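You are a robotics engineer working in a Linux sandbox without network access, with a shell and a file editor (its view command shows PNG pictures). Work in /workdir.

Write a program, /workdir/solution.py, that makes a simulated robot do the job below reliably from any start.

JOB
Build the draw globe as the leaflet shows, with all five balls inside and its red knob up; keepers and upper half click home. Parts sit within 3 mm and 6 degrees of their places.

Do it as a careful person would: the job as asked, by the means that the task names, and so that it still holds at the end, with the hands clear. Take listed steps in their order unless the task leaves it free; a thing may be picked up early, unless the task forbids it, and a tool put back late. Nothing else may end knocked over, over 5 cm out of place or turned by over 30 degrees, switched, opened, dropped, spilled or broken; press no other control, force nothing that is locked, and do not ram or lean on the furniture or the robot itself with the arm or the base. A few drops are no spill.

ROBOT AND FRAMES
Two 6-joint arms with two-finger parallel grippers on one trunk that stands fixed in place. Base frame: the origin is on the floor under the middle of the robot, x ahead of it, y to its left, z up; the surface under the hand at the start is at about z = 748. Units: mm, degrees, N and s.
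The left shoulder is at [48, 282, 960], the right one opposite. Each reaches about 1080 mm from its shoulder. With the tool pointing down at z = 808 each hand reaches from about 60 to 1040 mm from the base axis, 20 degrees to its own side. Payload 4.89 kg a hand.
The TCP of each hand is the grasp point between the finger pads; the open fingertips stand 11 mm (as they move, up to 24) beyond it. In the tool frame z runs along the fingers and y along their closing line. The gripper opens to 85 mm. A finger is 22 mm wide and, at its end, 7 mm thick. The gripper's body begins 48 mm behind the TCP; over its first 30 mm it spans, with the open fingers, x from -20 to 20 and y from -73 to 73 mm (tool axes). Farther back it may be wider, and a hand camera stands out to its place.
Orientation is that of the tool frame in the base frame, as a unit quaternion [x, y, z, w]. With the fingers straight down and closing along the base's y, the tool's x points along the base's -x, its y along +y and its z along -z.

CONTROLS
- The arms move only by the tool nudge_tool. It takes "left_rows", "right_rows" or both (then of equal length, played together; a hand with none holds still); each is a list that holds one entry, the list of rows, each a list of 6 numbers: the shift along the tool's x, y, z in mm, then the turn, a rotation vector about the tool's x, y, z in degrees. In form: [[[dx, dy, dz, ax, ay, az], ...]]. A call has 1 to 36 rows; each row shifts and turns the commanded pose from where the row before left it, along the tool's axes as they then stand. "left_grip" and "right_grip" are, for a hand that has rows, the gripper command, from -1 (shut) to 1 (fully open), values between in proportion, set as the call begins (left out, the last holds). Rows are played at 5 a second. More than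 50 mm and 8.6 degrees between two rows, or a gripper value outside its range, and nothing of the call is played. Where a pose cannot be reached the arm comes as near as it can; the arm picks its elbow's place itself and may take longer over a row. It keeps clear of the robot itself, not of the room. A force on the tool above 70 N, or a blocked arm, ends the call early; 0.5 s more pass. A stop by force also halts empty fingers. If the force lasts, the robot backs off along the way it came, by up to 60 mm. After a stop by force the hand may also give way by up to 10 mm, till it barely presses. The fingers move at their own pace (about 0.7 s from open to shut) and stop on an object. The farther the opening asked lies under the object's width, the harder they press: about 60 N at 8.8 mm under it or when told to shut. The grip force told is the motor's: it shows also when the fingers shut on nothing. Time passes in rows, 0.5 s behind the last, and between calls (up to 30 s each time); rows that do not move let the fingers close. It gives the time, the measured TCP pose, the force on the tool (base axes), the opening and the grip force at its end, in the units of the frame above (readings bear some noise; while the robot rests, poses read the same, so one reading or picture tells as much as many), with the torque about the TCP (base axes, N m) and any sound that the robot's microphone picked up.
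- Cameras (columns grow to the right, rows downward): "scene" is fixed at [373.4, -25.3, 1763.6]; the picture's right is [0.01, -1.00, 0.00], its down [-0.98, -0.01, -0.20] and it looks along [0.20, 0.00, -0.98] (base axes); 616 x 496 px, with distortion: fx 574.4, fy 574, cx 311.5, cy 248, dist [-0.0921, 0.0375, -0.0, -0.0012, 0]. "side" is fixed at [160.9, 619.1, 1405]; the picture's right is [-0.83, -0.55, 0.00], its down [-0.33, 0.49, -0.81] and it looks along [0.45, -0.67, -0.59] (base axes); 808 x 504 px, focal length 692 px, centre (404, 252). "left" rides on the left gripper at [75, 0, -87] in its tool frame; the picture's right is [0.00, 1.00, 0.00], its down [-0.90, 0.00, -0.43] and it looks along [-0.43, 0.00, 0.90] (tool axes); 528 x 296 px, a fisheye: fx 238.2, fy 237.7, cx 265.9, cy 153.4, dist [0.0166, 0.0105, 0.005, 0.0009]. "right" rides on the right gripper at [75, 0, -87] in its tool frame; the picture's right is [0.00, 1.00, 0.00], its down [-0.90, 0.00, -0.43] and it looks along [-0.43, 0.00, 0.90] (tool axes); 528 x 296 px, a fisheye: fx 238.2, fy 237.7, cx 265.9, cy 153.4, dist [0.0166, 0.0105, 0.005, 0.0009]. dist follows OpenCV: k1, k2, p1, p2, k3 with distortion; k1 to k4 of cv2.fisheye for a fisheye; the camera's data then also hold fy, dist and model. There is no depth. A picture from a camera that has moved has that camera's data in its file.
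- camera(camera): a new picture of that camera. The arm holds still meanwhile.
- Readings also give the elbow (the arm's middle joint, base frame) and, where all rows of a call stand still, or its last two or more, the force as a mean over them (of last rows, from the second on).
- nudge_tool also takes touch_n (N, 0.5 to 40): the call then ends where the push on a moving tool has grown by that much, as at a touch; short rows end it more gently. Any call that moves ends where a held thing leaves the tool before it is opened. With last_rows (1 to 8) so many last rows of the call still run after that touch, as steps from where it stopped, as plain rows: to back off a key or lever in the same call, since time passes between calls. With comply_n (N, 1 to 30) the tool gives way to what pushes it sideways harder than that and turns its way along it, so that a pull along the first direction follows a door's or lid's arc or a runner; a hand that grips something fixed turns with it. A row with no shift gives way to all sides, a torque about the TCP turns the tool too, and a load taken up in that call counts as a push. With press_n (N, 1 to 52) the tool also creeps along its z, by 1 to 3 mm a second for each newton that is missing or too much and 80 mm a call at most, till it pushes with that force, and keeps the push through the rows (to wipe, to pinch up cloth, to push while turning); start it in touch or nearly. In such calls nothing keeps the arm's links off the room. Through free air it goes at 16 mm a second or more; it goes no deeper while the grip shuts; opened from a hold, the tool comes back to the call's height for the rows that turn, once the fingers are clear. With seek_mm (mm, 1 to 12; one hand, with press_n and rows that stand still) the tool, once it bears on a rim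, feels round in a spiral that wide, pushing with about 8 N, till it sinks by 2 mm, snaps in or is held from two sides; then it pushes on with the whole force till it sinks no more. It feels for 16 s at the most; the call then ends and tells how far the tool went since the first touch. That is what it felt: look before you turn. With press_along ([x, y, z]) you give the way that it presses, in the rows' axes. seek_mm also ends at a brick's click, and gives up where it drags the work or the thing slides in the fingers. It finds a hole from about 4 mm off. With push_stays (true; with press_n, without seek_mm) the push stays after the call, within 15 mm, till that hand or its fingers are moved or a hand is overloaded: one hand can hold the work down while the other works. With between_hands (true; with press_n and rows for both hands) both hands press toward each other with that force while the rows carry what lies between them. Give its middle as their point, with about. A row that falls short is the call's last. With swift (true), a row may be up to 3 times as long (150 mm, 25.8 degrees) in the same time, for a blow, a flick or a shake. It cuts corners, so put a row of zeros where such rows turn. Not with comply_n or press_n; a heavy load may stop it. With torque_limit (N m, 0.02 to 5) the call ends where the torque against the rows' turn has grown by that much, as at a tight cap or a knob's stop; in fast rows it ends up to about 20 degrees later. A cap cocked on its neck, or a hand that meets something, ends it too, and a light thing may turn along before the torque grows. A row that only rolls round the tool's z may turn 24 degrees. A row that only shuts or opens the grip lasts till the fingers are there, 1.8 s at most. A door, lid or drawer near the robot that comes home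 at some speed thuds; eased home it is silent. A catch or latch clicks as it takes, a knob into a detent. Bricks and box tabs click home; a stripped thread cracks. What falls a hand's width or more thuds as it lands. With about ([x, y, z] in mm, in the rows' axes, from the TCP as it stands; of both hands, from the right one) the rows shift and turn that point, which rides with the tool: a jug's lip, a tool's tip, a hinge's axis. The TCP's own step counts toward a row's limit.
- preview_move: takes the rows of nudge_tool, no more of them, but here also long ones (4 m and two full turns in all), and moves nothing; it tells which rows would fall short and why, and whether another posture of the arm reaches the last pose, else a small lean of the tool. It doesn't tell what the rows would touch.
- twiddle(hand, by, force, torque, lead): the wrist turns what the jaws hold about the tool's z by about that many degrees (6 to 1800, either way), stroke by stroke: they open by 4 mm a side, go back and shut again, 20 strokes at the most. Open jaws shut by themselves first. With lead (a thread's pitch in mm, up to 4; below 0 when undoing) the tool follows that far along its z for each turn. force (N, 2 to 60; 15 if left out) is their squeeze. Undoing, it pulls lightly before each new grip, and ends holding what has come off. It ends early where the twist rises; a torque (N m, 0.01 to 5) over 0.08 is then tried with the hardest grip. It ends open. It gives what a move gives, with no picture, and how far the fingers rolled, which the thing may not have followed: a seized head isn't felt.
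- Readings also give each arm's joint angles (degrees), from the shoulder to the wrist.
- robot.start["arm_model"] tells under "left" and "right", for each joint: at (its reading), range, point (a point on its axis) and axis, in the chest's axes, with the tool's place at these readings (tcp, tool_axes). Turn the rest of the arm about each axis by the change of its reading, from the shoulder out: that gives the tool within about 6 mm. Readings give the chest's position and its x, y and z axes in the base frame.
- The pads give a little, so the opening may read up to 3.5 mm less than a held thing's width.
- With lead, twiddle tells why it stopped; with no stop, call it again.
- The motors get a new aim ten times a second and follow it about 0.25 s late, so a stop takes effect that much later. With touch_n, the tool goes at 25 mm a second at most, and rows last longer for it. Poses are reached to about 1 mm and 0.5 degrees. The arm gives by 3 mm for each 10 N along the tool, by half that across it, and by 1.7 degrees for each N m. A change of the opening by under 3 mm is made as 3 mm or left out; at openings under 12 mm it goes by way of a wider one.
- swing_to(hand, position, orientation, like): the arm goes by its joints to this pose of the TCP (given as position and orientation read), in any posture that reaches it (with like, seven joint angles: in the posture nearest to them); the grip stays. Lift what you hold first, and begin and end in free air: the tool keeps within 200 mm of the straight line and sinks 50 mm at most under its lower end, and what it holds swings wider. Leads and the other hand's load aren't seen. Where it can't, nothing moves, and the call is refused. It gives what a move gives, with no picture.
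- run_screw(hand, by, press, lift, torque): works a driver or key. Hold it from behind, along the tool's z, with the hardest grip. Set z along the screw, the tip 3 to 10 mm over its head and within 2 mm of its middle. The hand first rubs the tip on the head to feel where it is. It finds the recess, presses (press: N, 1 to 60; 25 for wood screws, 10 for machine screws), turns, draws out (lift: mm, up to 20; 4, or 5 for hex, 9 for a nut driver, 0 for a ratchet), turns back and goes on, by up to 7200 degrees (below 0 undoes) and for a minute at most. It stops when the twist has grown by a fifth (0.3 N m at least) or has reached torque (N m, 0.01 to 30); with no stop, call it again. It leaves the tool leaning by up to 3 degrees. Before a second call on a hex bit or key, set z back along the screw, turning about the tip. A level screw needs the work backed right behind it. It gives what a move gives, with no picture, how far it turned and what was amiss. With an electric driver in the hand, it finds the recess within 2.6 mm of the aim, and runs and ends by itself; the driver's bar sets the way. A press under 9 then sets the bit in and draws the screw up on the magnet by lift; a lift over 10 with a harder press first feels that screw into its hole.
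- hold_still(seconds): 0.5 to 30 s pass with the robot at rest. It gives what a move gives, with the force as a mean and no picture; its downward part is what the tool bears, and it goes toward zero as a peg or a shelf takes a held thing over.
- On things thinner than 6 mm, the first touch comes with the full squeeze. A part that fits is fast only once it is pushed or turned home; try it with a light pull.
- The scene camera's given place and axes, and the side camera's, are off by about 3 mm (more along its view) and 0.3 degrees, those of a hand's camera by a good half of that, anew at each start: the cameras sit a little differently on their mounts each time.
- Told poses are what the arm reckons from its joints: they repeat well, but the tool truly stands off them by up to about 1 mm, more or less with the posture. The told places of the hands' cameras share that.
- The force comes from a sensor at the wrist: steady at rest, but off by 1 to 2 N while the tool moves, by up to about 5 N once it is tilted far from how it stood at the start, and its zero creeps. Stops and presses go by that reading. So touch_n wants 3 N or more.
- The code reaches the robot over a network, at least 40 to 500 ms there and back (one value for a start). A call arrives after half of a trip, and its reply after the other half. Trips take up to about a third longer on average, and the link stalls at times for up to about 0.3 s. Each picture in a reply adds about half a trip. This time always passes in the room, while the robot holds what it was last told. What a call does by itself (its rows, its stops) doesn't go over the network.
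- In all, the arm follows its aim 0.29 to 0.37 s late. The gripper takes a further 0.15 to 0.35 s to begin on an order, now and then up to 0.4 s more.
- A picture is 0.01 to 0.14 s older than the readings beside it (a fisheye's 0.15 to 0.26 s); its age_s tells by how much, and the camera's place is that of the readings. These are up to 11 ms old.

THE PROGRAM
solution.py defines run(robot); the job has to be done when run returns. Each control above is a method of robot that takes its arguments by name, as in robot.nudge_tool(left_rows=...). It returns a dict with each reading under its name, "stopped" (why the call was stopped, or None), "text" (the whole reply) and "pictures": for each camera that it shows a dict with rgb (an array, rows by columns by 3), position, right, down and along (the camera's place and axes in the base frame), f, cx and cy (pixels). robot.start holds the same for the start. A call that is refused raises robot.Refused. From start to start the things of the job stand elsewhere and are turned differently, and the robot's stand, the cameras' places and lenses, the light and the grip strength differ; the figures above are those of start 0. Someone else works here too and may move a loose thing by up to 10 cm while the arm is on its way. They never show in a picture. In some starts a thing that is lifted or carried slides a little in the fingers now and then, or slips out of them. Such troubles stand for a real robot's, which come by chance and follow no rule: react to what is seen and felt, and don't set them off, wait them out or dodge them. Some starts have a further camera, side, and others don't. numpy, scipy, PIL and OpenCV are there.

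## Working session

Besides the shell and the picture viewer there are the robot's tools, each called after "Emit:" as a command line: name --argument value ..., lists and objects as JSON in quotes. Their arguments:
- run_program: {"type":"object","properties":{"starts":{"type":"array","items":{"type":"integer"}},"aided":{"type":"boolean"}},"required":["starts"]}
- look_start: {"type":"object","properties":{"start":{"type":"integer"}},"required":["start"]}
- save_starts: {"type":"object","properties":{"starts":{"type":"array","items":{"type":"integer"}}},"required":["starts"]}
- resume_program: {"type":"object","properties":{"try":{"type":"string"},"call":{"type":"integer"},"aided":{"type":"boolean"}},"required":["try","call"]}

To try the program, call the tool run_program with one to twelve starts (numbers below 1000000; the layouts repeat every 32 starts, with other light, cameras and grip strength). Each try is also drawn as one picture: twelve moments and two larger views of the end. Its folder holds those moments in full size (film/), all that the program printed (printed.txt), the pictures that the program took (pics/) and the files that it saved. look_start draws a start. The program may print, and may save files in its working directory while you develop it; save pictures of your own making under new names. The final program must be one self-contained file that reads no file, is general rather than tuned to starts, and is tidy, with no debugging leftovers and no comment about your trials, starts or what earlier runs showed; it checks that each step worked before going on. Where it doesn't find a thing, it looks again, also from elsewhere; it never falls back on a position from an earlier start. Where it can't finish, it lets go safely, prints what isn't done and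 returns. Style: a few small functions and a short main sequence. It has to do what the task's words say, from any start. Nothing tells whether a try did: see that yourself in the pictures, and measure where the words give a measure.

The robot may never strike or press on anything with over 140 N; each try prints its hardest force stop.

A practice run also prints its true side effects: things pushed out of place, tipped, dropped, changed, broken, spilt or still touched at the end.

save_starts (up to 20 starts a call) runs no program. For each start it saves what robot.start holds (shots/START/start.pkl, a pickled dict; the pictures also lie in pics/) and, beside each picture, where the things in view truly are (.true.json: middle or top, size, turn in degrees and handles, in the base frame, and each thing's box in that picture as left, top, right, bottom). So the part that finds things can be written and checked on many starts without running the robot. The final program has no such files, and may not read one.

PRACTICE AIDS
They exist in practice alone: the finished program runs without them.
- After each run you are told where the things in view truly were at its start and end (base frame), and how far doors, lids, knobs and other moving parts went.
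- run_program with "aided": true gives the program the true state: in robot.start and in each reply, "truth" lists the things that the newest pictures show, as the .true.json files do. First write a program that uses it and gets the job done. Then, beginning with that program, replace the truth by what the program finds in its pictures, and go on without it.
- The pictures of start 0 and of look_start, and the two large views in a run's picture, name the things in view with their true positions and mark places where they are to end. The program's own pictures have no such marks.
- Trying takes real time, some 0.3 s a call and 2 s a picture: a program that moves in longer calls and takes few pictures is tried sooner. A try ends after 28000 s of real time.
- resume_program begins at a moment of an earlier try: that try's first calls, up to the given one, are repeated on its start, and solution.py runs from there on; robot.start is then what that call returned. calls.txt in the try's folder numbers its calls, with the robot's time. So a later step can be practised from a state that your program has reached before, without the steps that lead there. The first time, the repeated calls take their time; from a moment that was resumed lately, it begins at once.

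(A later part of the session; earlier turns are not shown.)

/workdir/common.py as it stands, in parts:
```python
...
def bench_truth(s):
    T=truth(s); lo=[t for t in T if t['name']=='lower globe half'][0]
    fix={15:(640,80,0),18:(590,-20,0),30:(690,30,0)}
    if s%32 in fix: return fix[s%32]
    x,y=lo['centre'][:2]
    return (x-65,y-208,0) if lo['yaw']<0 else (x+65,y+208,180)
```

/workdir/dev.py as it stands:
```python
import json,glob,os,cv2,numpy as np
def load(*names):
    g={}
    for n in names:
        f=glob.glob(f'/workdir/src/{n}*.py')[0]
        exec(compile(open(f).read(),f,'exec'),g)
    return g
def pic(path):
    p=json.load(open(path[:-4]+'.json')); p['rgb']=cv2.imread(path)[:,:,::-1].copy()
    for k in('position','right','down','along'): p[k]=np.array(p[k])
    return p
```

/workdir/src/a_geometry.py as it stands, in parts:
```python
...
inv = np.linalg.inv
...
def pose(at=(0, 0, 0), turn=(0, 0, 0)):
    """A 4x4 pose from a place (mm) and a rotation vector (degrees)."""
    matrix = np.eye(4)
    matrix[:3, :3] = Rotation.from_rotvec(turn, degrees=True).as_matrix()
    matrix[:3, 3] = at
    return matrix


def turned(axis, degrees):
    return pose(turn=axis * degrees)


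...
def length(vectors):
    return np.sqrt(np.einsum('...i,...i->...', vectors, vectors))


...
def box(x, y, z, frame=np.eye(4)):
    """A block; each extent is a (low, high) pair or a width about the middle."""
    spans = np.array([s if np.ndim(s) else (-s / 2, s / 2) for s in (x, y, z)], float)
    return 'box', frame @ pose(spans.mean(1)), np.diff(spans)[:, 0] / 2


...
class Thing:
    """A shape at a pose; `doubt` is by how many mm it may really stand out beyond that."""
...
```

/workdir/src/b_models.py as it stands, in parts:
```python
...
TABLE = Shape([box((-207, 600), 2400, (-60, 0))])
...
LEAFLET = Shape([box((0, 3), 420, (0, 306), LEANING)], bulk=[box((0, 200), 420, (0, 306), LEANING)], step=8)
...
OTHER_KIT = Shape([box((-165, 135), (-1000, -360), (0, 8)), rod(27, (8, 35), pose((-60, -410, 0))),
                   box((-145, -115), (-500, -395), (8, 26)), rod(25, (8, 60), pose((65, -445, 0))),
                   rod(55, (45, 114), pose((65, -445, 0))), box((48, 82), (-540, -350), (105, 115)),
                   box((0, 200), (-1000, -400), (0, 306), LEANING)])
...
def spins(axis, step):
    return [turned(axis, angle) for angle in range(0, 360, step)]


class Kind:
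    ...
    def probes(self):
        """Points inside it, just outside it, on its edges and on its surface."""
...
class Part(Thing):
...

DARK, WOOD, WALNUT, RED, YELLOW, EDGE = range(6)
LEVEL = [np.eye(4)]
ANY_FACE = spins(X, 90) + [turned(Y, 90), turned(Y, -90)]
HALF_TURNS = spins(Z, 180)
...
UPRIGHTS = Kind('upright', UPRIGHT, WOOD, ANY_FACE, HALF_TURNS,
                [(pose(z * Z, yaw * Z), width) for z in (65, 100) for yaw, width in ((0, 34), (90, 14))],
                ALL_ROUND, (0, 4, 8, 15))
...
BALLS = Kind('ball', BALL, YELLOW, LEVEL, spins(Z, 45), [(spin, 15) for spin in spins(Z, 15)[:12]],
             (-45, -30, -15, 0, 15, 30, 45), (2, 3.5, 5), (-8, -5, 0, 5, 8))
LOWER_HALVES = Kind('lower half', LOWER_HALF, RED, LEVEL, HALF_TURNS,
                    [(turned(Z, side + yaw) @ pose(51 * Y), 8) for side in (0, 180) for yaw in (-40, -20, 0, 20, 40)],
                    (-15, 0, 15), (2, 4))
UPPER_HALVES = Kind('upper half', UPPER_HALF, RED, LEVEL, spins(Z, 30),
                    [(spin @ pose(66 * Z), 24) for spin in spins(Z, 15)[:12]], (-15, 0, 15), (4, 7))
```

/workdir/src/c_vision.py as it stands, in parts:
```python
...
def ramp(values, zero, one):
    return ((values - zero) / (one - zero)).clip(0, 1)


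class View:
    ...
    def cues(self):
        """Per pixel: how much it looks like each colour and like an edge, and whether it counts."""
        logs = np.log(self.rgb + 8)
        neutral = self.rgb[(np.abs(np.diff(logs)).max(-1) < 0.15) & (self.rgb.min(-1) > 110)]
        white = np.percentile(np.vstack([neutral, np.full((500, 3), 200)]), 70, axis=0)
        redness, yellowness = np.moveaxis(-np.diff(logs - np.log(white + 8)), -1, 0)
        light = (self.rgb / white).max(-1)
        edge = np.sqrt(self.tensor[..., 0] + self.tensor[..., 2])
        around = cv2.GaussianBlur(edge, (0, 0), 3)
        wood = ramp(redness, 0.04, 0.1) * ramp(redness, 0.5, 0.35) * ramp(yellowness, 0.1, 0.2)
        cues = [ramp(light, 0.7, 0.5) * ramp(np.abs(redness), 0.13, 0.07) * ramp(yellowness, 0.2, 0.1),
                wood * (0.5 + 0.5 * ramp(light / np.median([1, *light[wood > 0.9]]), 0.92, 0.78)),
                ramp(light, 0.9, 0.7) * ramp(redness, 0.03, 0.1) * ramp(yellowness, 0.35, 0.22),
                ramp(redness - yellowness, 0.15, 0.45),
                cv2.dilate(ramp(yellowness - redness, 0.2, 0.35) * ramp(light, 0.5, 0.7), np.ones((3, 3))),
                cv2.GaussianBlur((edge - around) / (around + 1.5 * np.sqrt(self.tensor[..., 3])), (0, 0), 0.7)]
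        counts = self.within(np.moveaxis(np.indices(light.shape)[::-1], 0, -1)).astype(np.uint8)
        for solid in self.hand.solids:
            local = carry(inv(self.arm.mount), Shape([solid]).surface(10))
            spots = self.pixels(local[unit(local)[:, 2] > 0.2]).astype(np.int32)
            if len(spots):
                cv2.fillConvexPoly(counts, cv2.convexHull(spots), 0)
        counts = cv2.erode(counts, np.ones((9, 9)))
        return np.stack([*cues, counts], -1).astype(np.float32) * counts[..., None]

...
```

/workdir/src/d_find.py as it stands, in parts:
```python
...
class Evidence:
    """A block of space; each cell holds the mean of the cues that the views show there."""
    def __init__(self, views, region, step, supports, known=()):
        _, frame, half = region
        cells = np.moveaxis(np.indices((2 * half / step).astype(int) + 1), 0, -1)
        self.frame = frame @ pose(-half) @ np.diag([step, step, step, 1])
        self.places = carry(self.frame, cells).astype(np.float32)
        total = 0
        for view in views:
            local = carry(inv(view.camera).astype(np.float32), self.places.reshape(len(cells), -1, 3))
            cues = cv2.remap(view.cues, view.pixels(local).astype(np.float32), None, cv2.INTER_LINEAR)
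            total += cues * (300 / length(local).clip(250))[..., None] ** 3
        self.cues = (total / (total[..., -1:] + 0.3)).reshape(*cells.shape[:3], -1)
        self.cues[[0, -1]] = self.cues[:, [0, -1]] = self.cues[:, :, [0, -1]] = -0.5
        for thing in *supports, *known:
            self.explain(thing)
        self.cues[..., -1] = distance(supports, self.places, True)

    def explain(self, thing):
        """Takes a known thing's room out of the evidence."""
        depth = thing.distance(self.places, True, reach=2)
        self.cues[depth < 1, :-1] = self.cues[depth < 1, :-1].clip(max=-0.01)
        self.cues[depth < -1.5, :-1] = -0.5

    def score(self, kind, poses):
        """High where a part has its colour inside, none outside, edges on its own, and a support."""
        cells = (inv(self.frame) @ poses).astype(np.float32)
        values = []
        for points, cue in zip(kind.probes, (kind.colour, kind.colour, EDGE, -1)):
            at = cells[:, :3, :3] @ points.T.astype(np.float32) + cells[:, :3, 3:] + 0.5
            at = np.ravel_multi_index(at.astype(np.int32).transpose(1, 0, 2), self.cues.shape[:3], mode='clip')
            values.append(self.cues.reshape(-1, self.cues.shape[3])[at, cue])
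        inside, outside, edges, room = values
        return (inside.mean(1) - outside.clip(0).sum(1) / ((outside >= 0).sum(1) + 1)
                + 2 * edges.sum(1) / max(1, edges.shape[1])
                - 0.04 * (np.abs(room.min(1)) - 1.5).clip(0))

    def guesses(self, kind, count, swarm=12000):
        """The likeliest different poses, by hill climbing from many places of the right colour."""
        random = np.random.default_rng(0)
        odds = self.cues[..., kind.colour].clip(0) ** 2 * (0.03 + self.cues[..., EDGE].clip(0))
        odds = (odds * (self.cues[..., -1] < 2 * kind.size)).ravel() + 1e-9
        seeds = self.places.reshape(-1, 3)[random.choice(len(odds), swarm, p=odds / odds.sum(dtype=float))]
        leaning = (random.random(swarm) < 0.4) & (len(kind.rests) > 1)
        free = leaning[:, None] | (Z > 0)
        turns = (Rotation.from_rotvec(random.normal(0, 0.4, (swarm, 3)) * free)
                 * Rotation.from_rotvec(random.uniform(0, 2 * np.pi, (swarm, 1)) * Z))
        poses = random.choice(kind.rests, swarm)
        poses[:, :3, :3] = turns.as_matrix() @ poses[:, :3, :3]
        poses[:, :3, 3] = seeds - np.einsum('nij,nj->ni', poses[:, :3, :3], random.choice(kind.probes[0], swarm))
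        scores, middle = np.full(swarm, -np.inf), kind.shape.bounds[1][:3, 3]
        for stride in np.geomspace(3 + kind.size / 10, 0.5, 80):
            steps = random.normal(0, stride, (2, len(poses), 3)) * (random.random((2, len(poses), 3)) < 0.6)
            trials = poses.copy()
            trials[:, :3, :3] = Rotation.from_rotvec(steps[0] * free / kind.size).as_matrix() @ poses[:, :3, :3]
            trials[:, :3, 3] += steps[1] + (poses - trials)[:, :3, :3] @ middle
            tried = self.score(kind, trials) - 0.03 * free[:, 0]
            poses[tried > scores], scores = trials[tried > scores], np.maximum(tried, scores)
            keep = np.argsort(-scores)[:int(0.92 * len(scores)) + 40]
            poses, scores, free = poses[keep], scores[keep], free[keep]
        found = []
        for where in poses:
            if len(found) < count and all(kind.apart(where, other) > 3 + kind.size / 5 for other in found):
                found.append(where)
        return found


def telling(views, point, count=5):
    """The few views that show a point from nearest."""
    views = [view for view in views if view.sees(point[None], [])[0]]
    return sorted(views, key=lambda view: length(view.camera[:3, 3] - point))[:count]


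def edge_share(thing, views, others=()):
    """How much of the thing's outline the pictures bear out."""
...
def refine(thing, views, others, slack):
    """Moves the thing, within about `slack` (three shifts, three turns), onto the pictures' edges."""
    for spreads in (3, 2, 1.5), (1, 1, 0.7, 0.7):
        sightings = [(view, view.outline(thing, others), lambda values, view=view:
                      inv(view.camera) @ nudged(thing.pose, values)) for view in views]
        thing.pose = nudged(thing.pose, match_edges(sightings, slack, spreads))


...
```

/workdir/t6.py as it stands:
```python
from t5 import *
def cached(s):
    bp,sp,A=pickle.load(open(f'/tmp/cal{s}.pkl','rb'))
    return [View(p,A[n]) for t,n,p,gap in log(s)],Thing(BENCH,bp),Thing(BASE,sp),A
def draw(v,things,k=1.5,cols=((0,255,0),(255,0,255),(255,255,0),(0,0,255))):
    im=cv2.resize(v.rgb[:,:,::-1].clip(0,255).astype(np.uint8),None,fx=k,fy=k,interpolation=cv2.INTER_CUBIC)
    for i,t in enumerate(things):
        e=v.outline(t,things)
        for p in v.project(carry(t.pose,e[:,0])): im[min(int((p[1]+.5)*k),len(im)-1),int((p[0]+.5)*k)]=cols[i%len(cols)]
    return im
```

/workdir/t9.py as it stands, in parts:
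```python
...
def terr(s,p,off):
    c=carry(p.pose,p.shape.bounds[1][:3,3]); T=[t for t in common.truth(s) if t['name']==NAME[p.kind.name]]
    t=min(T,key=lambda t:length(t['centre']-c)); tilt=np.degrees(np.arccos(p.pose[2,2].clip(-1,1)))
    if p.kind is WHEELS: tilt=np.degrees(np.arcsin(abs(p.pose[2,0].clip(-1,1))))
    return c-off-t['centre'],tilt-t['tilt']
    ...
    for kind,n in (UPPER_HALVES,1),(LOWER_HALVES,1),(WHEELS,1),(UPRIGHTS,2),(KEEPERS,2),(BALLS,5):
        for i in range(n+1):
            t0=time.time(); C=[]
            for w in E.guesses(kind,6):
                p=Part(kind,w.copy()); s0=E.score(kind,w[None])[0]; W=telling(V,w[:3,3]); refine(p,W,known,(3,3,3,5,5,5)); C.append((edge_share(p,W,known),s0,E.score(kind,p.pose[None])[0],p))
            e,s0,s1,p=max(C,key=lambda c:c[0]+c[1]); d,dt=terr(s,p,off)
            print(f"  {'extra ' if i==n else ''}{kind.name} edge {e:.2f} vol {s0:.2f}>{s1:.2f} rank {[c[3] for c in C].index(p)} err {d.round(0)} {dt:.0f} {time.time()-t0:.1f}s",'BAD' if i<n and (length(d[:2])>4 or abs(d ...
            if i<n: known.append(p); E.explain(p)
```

View /workdir/v/m1.png

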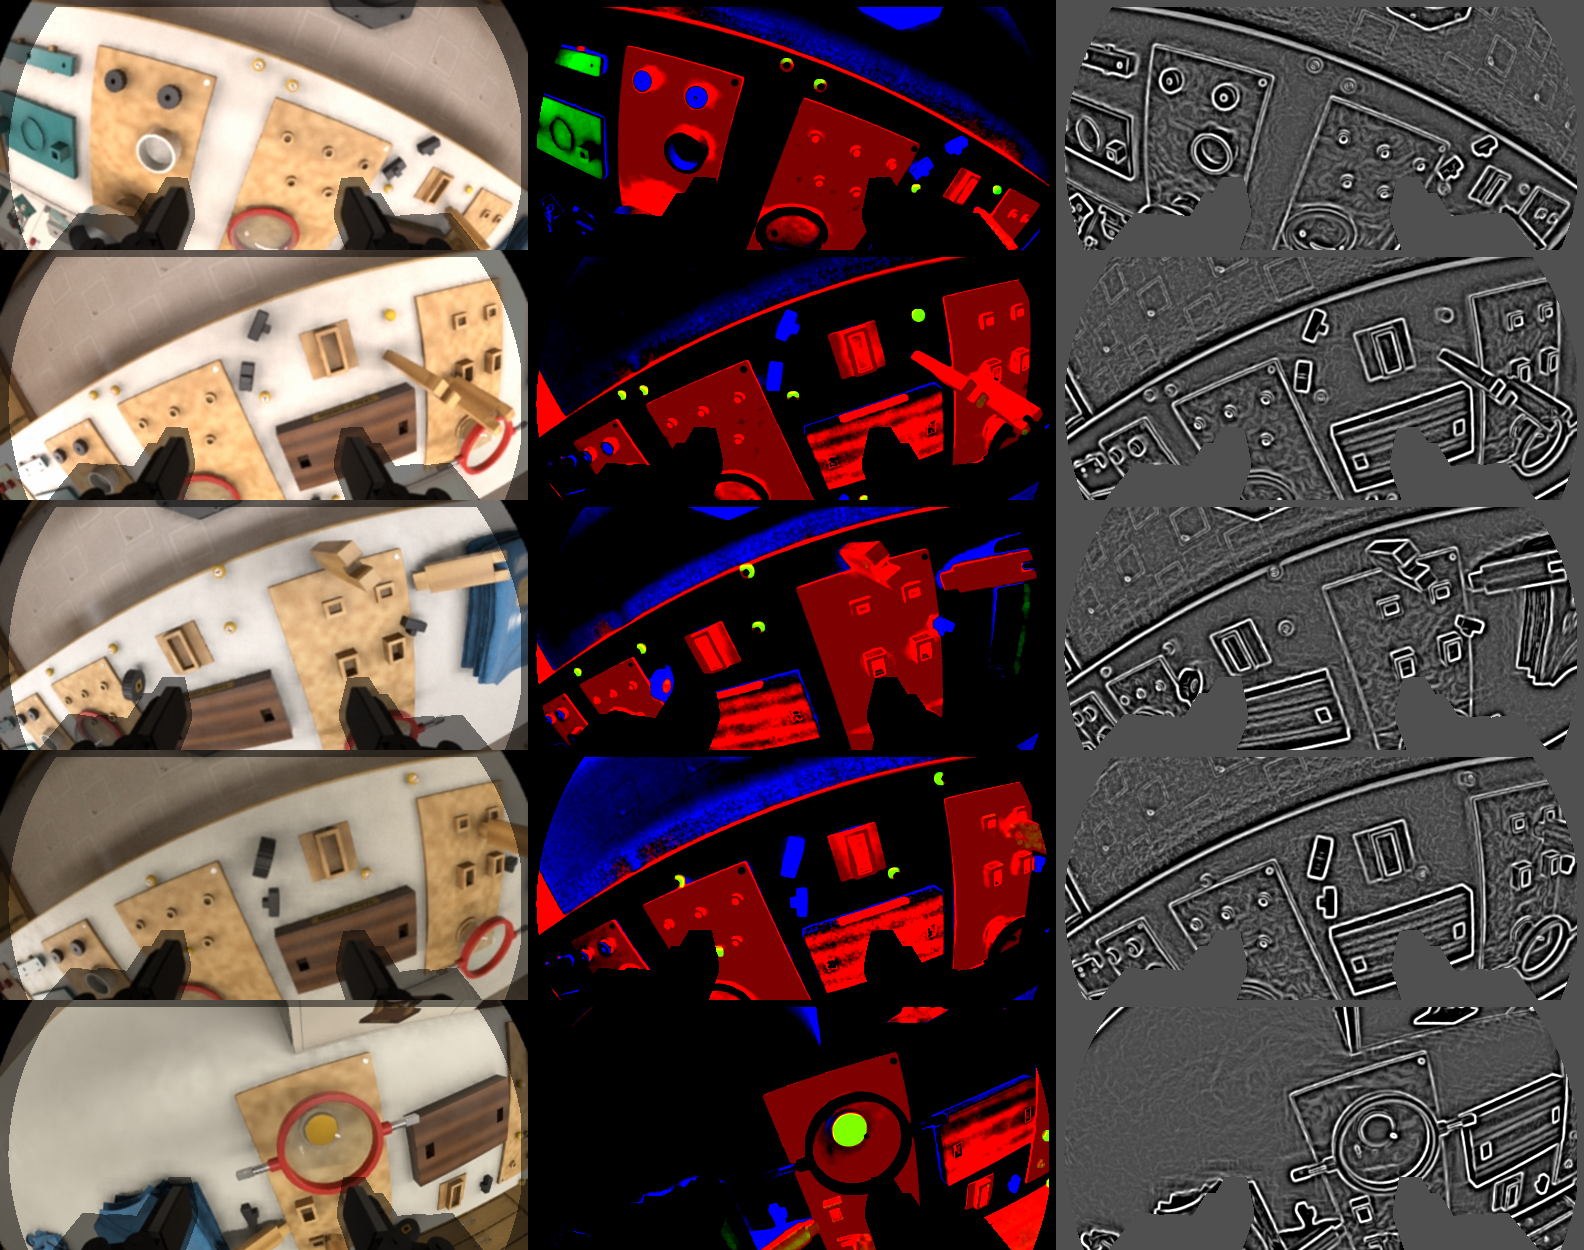

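```bash
cd /workdir && python - <<'E'
c=open('/workdir/src/c_vision.py').read()
c=c.replace('''        wood = ramp(redness, 0.04, 0.1) * ramp(redness, 0.5, 0.35) * ramp(yellowness, 0.1, 0.2)
''','''        wood = ramp(redness, 0.04, 0.1) * ramp(yellowness, 0.1, 0.2) * ramp(yellowness - redness, -0.04, 0.03)
        yellow = ramp(yellowness - np.abs(redness), 0.18, 0.32) * ramp(redness, -0.05, 0) * ramp(light, 0.5, 0.7)
''').replace('''cv2.dilate(ramp(yellowness - redness, 0.2, 0.35) * ramp(light, 0.5, 0.7), np.ones((3, 3))),''','''cv2.erode(cv2.dilate(yellow, np.ones((9, 9))), np.ones((7, 7))),''')
open('/workdir/src/c_vision.py','w').write(c)
b=open('/workdir/src/b_models.py').read()
b=b.replace("ANY_FACE = spins(X, 90) + [turned(Y, 90), turned(Y, -90)]","ANY_FACE = [*spins(X, 180), turned(X, 90), turned(Y, 90)]")
open('/workdir/src/b_models.py','w').write(b)
d=open('/workdir/src/d_find.py').read()
i,j=d.index('    def score('),d.index('    def guesses(')
d=d[:i]+'''    def sample(self, poses, points, cue):
        cells = (inv(self.frame) @ poses).astype(np.float32)
        at = cells[:, :3, :3] @ points.T.astype(np.float32) + cells[:, :3, 3:] + 0.5
        at = np.ravel_multi_index(at.astype(np.int32).transpose(1, 0, 2), self.cues.shape[:3], mode='clip')
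        return self.cues.reshape(-1, self.cues.shape[3])[at, cue]

    def score(self, kind, poses):
        """High where a part has its colour inside, none outside, edges on its own, and a support."""
        inside, outside, edges, room = map(functools.partial(self.sample, poses), kind.probes,
                                           (kind.colour, kind.colour, EDGE, ROOM))
        return (inside.mean(1) - outside.clip(0).sum(1) / ((outside >= 0).sum(1) + 1)
                + 2 * edges.sum(1) / max(1, edges.shape[1]) - 0.04 * (np.abs(room.min(1)) - 1.5).clip(0))

'''+d[j:]
d=d.replace("self.cues[..., -1]","self.cues[..., ROOM]").replace(":-1]",":ROOM]")
d=d.replace('''        scores, middle = np.full(swarm, -np.inf), kind.shape.bounds[1][:3, 3]
''','''        for _ in range(3):
            poses[:, 2, 3] -= self.sample(poses, kind.probes[3], ROOM).min(1)
        scores, middle = np.full(swarm, -np.inf), kind.shape.bounds[1][:3, 3]
''')
d=d.replace('''            trials[:, :3, 3] += steps[1] + ''','''            steps[1, ~free[:, 0], 2] *= 0.3
            trials[:, :3, 3] += steps[1] + ''')
open('/workdir/src/d_find.py','w').write(d)
b=open('/workdir/src/b_models.py').read()
b=b.replace("DARK, WOOD, WALNUT, RED, YELLOW, EDGE = range(6)","DARK, WOOD, WALNUT, RED, YELLOW, EDGE, ROOM = range(7)")
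open('/workdir/src/b_models.py','w').write(b)
t=open('/workdir/t9.py').read()
i=t.index("        for i in range(n+1):")
t=t[:i]+'''        out=[]
        for i in range(n+1):
            C=[]
            for w in E.guesses(kind,6):
                p=Part(kind,w.copy()); s0=E.score(kind,w[None])[0]; W=telling(V,w[:3,3]); refine(p,W,known,(3,3,3,5,5,5)); C.append((edge_share(p,W,known),s0,E.score(kind,p.pose[None])[0],p))
            e,s0,s1,p=max(C,key=lambda c:c[0]+min(c[1],c[2]+.2)/2); d,dt=terr(s,p,off)
            bad=length(d[:2])>4 or abs(dt)>8 and kind is not BALLS
            out.append(f"{'x:' if i==n else ''}{e*100:.0f}/{s0*100:.0f}>{s1*100:.0f}#{[c[3] for c in C].index(p)}"+(f" BAD{d.round(0)}{dt:.0f}" if i<n and bad else ''))
            if i<n: known.append(p); E.explain(p)
        print('  ',kind.name,*out)
'''
open('/workdir/t9.py','w').write(t)
E
cat > par.sh <<'E'
#!/bin/bash
# par.sh script args... : splits args over two processes
s=$1; shift; a=(); b=(); i=0
for x in "$@"; do if (( i++ % 2 )); then b+=($x); else a+=($x); fi; done
export OMP_NUM_THREADS=1 OPENBLAS_NUM_THREADS=1
python $s ${a[@]} > /tmp/par_a.txt 2>&1 &
python $s ${b[@]} > /tmp/par_b.txt 2>&1
wait; cat /tmp/par_a.txt /tmp/par_b.txt
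E
chmod +x par.sh; time ./par.sh t9.py 1 8 3 5 9 14 15 16 17 21 24 27
```

```text
1 leaflet 12.0 7.2s
   upper half 60/89>85#0 x:12/35>25#4
   lower half 63/105>103#0 x:35/37>1#1
   hand wheel 69/96>88#0 x:30/79>59#1
   upright 61/68>58#0 61/65>62#0 x:50/43>36#4
   keeper 54/114>107#0 56/88>78#2 x:35/49>24#4
   ball 65/69>50#1 42/71>55#0 64/66>44#1 34/68>55#0 59/56>43#0 x:65/27>-47#1
3 leaflet 0.0 7.3s
   upper half 60/88>82#0 x:11/43>39#0
   lower half 60/108>104#0 x:59/53>-55#0
   hand wheel 58/86>79#0 x:59/66>60#1
   upright 66/75>76#1 57/82>76#0 x:47/45>35#3
   keeper 56/112>104#0 53/88>72#0 x:22/55>36#4
   ball 53/81>71#0 36/76>70#1 20/66>49#2 46/60>48#4 31/61>46#3 x:37/62>-34#2
9 leaflet 0.0 6.8s
   upper half 61/86>81#0 x:8/40>37#0
   lower half 66/107>102#0 x:29/33>17#2
   hand wheel 69/86>81#0 x:45/85>65#1
   upright 66/92>93#0 61/70>51#0 x:58/45>41#3
   keeper 53/83>89#4 52/83>70#0 x:30/58>1#0
   ball 61/69>55#0 67/62>54#2 57/61>44#2 53/67>53#0 34/59>55#0 x:35/36>27#1
15 leaflet 24.0 7.1s
   upper half 63/89>85#0 x:10/31>18#5
   lower half 69/99>102#0 x:23/32>20#1
   hand wheel 72/87>80#1 x:34/72>57#4
   upright 67/96>92#0 69/80>91#1 x:46/45>28#4
   keeper 54/105>99#0 55/77>56#0 x:36/55>19#1
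   ball 71/79>74#0 66/70>54#0 57/70>58#0 33/68>62#1 30/67>52#1 x:32/33>22#3
17 leaflet 0.0 7.4s
   upper half 65/87>85#0 x:11/34>32#5
   lower half 72/120>116#0 x:25/51>33#0
   hand wheel 37/70>53#4 BAD[-54. 258.   9.]-87 x:75/68>51#3
   upright 61/81>74#0 51/49>36#1 BAD[ -58. -155.   -0.]179 x:59/52>40#0
   keeper 55/94>89#0 61/76>85#4 x:20/61>49#0
   ball 71/76>71#1 35/75>26#1 52/67>59#1 41/67>60#0 23/64>28#1 x:17/39>15#5
24 leaflet -12.0 7.2s
   upper half 63/89>84#0 x:10/38>31#0
   lower half 67/107>107#0 x:60/34>-52#1
   hand wheel 68/83>72#0 x:45/64>60#5
   upright 69/89>85#0 62/82>76#0 x:32/44>33#0
   keeper 64/130>122#0 56/114>107#0 x:30/46>30#4
   ball 67/71>53#2 51/75>62#0 69/68>61#2 42/69>61#1 41/68>53#2 x:35/70>64#0
8 leaflet -12.0 7.2s
   upper half 60/88>82#0 x:11/33>23#5
   lower half 59/100>99#0 x:24/31>13#3
   hand wheel 22/76>66#0 BAD[-247.  -24.   -0.]0 x:64/70>59#2
   upright 58/64>76#1 44/37>32#5 BAD[-178.  150.   -8.]2 x:53/56>51#0
   keeper 54/122>108#0 33/59>55#4 BAD[237.  24.   8.]-92 x:28/50>35#1
   ball 69/81>79#1 55/59>43#1 54/61>49#0 65/57>41#0 64/51>38#0 x:15/25>16#3
5 leaflet 21.0 7.1s
   upper half 64/88>84#0 x:11/38>33#2
   lower half 62/105>101#0 x:33/37>18#0
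   hand wheel 74/86>79#1 x:38/72>59#4
   upright 67/89>74#0 63/66>60#0 x:45/49>41#5
   keeper 58/109>92#1 65/111>69#0 x:28/66>24#0
   ball 63/72>60#2 63/72>66#0 63/71>57#1 42/71>57#0 43/62>51#0 x:14/43>25#0
14 leaflet 0.0 5.9s
   upper half 63/89>84#0 x:10/31>20#4
   lower half 72/111>110#0 x:28/37>2#0
   hand wheel 68/77>70#1 x:50/69>51#0
   upright 62/51>43#0 48/41>44#1 BAD[-254.  433.  -43.]90 x:25/46>40#0
   keeper 58/121>109#0 50/75>50#1 x:21/52>51#3
   ball 34/72>59#1 33/73>64#0 57/69>61#0 39/66>55#1 62/63>52#0 x:54/36>-60#3
16 leaflet -36.0 6.3s
   upper half 58/91>87#0 x:8/34>16#0
   lower half 70/113>110#0 x:23/34>21#1
   hand wheel 59/64>60#0 x:22/54>55#3
   upright 56/56>44#2 60/66>63#0 x:23/35>16#1
   keeper 61/117>111#1 60/118>88#0 x:27/51>47#1
   ball 51/74>51#1 40/75>62#0 53/64>49#1 52/64>49#0 48/63>47#0 x:38/41>11#2
21 leaflet 0.0 7.1s
   upper half 62/87>81#0 x:11/33>19#4
   lower half 62/103>102#0 x:32/34>14#2
   hand wheel 70/92>72#0 x:33/82>63#2
   upright 62/77>69#0 56/64>60#0 x:35/53>40#0
   keeper 52/118>93#0 52/90>88#1 x:30/48>49#3
   ball 66/69>59#2 48/70>56#1 32/71>58#0 34/64>56#2 30/64>57#0 x:24/35>16#0
27 leaflet 0.0 6.9s
   upper half 60/87>86#0 x:10/41>38#0
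   lower half 65/106>104#0 x:31/36>7#0
   hand wheel 74/101>98#0 x:41/79>67#4
   upright 44/57>36#1 BAD[ 1.  1. -1.]180 60/47>43#5 x:50/55>31#0
   keeper 57/124>108#0 51/63>63#4 x:34/53>3#5
   ball 59/77>64#0 57/72>63#1 54/73>60#0 47/69>55#1 34/70>64#0 x:31/42>24#0
real	4m21.585s
user	8m17.946s
sys	0m18.080s
```

```bash
cd /workdir; ls /tmp/cal*.pkl | wc -l; cat > t10.py <<'E'
from t9 import *
ims=[]
for s in 17,8,14:
    V,bench,base,A=cached(s); B=bench.pose; off=B[:3,3]-[*common.bench_truth(s)[:2],740]
    lf=Thing(LEAFLET,B@pose({17:0,8:-12,14:0}[s]*Y))
    known=[Thing(TABLE,B),bench,base,lf,Thing(OTHER_KIT,B)]
    E=Evidence(V,box((-225,200),(-420,420),(-7.5,135),B),3,known[:3],known[3:])
    for kind in UPPER_HALVES,LOWER_HALVES,UPRIGHTS,UPRIGHTS:
        C=[]
        for w in E.guesses(kind,6 if kind is UPRIGHTS else 1):
            p=Part(kind,w.copy()); s0=E.score(kind,w[None])[0]; W=telling(V,w[:3,3]); refine(p,W,known,(3,3,3,5,5,5)); C.append((edge_share(p,W,known),s0,E.score(kind,p.pose[None])[0],p,W))
        if kind is UPRIGHTS:
            for e,s0,s1,p,W in C: d,dt=terr(s,p,off); print(s,f'{e:.2f} {s0:.2f} {s1:.2f}',d.round(),round(dt),len(W),(inv(B)@p.pose)[:3,3].round())
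            print()
        e,s0,s1,p,W=max(C,key=lambda c:c[0]+min(c[1],c[2]+.2)/2); known.append(p); E.explain(p)
    ims.append(np.hstack([draw(v,[p],1) for v in W[:3]]))
cv2.imwrite('v/m1.png',np.vstack(ims))
E
python t10.py
```

```text
12
17 0.61 0.82 0.72 [ 0.  0. -0.] 0 5 [-156.  -71.   -0.]
17 0.25 0.54 0.37 [ 9. -3.  1.] 179 5 [-146.  -75.  119.]
17 0.37 0.52 0.53 [-0.  0.  1.] 179 5 [-157.  -71.  119.]
17 0.34 0.50 0.49 [-1.  6.  1.] 0 5 [-156.  -66.    1.]
17 0.49 0.50 0.39 [ -58. -146.   -0.] 178 3 [-215. -216.  118.]
17 0.29 0.49 0.45 [ 0. -6.  0.] 1 5 [-155.  -77.    0.]

17 0.11 0.52 0.21 [ -50. -222.    1.] 174 3 [-207. -288.  119.]
17 0.27 0.50 -0.04 [-100.  222.   -8.] 14 5 [-214.  337.   13.]
17 0.13 0.49 0.32 [ -51. -198.    1.] 3 5 [-205. -267.    1.]
17 0.12 0.44 0.20 [ -51. -232.   -1.] 177 3 [-207. -306.  116.]
17 0.40 0.44 0.43 [-100.  327.   42.] 95 2 [-216.  379.  117.]
17 0.15 0.43 0.34 [ -52. -263.   -1.] 2 5 [-206. -333.   -1.]

8 0.58 0.79 0.76 [ 1.  0. -0.] 0 5 [-95.  76.  -0.]
8 0.43 0.67 0.67 [1. 1. 1.] 177 5 [-92.  78. 118.]
8 0.18 0.53 0.35 [-1.  2. -1.] 1 5 [-98.  78.  -1.]
8 0.53 0.51 0.50 [ 0.  0. -0.] 0 5 [-36. 157.   8.]
8 0.25 0.50 0.47 [-11. -10.   0.] 179 5 [-108.   65.  118.]
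8 0.26 0.46 0.43 [-5. -4.  0.] 1 5 [-40. 154.   8.]

8 0.53 0.55 0.51 [ 0.  0. -0.] 0 5 [-36. 157.   8.]
8 0.28 0.43 0.22 [ -54. -256.  -46.] 92 5 [-152. -240.   15.]
8 0.43 0.42 0.34 [-119. -437.    0.] 178 4 [-217. -362.  118.]
8 0.07 0.41 0.15 [-173.  163.   -9.] 172 2 [-207.  312.  116.]
8 0.28 0.38 0.33 [-177.  156.   -7.] 2 5 [-212.  315.    1.]
8 0.23 0.38 -0.88 [-112.   73.  -61.] 95 5 [-150.  172.   11.]

14 0.50 0.57 0.55 [-256.  434.  -25.] 111 5 [ 137. -151.   63.]
14 0.59 0.54 0.48 [0. 0. 0.] 0 5 [-122.  228.    8.]
14 0.26 0.48 0.20 [5. 5. 6.] 180 5 [-126.  223.  132.]
14 0.48 0.47 0.43 [-254.  395.  -43.] 90 5 [ 132. -108.   24.]
14 0.29 0.44 0.35 [ 3. -6.  5.] 180 4 [-125.  235.  131.]
14 0.48 0.44 -0.13 [-253.  410.  -50.] 99 5 [ 132. -241.   26.]

14 0.40 0.57 0.56 [-254.  394.  -39.] 96 5 [ 133. -225.   34.]
14 0.48 0.45 0.44 [-254.  395.  -43.] 90 5 [ 131. -109.   24.]
14 0.37 0.40 0.44 [-254.  467.  -40.] 90 5 [ 132. -180.   27.]
14 0.39 0.37 0.30 [-255.  385.  -33.] 86 5 [ 132. -216.   30.]
14 0.40 0.40 0.42 [2. 2. 1.] 4 5 [-70. 287.  11.]
14 0.10 0.35 0.22 [ 88. 626.  -7.] 178 3 [-210. -396.  119.]
Traceback (most recent call last):
  File "/workdir/t10.py", line 17, in <module>
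    cv2.imwrite('v/m1.png',np.vstack(ims))
                           ~~~~~~~~~^^^^^
ValueError: all the input array dimensions except for the concatenation axis must match exactly, but along dimension 1, the array at index 0 has size 1056 and the array at index 1 has size 1584
```

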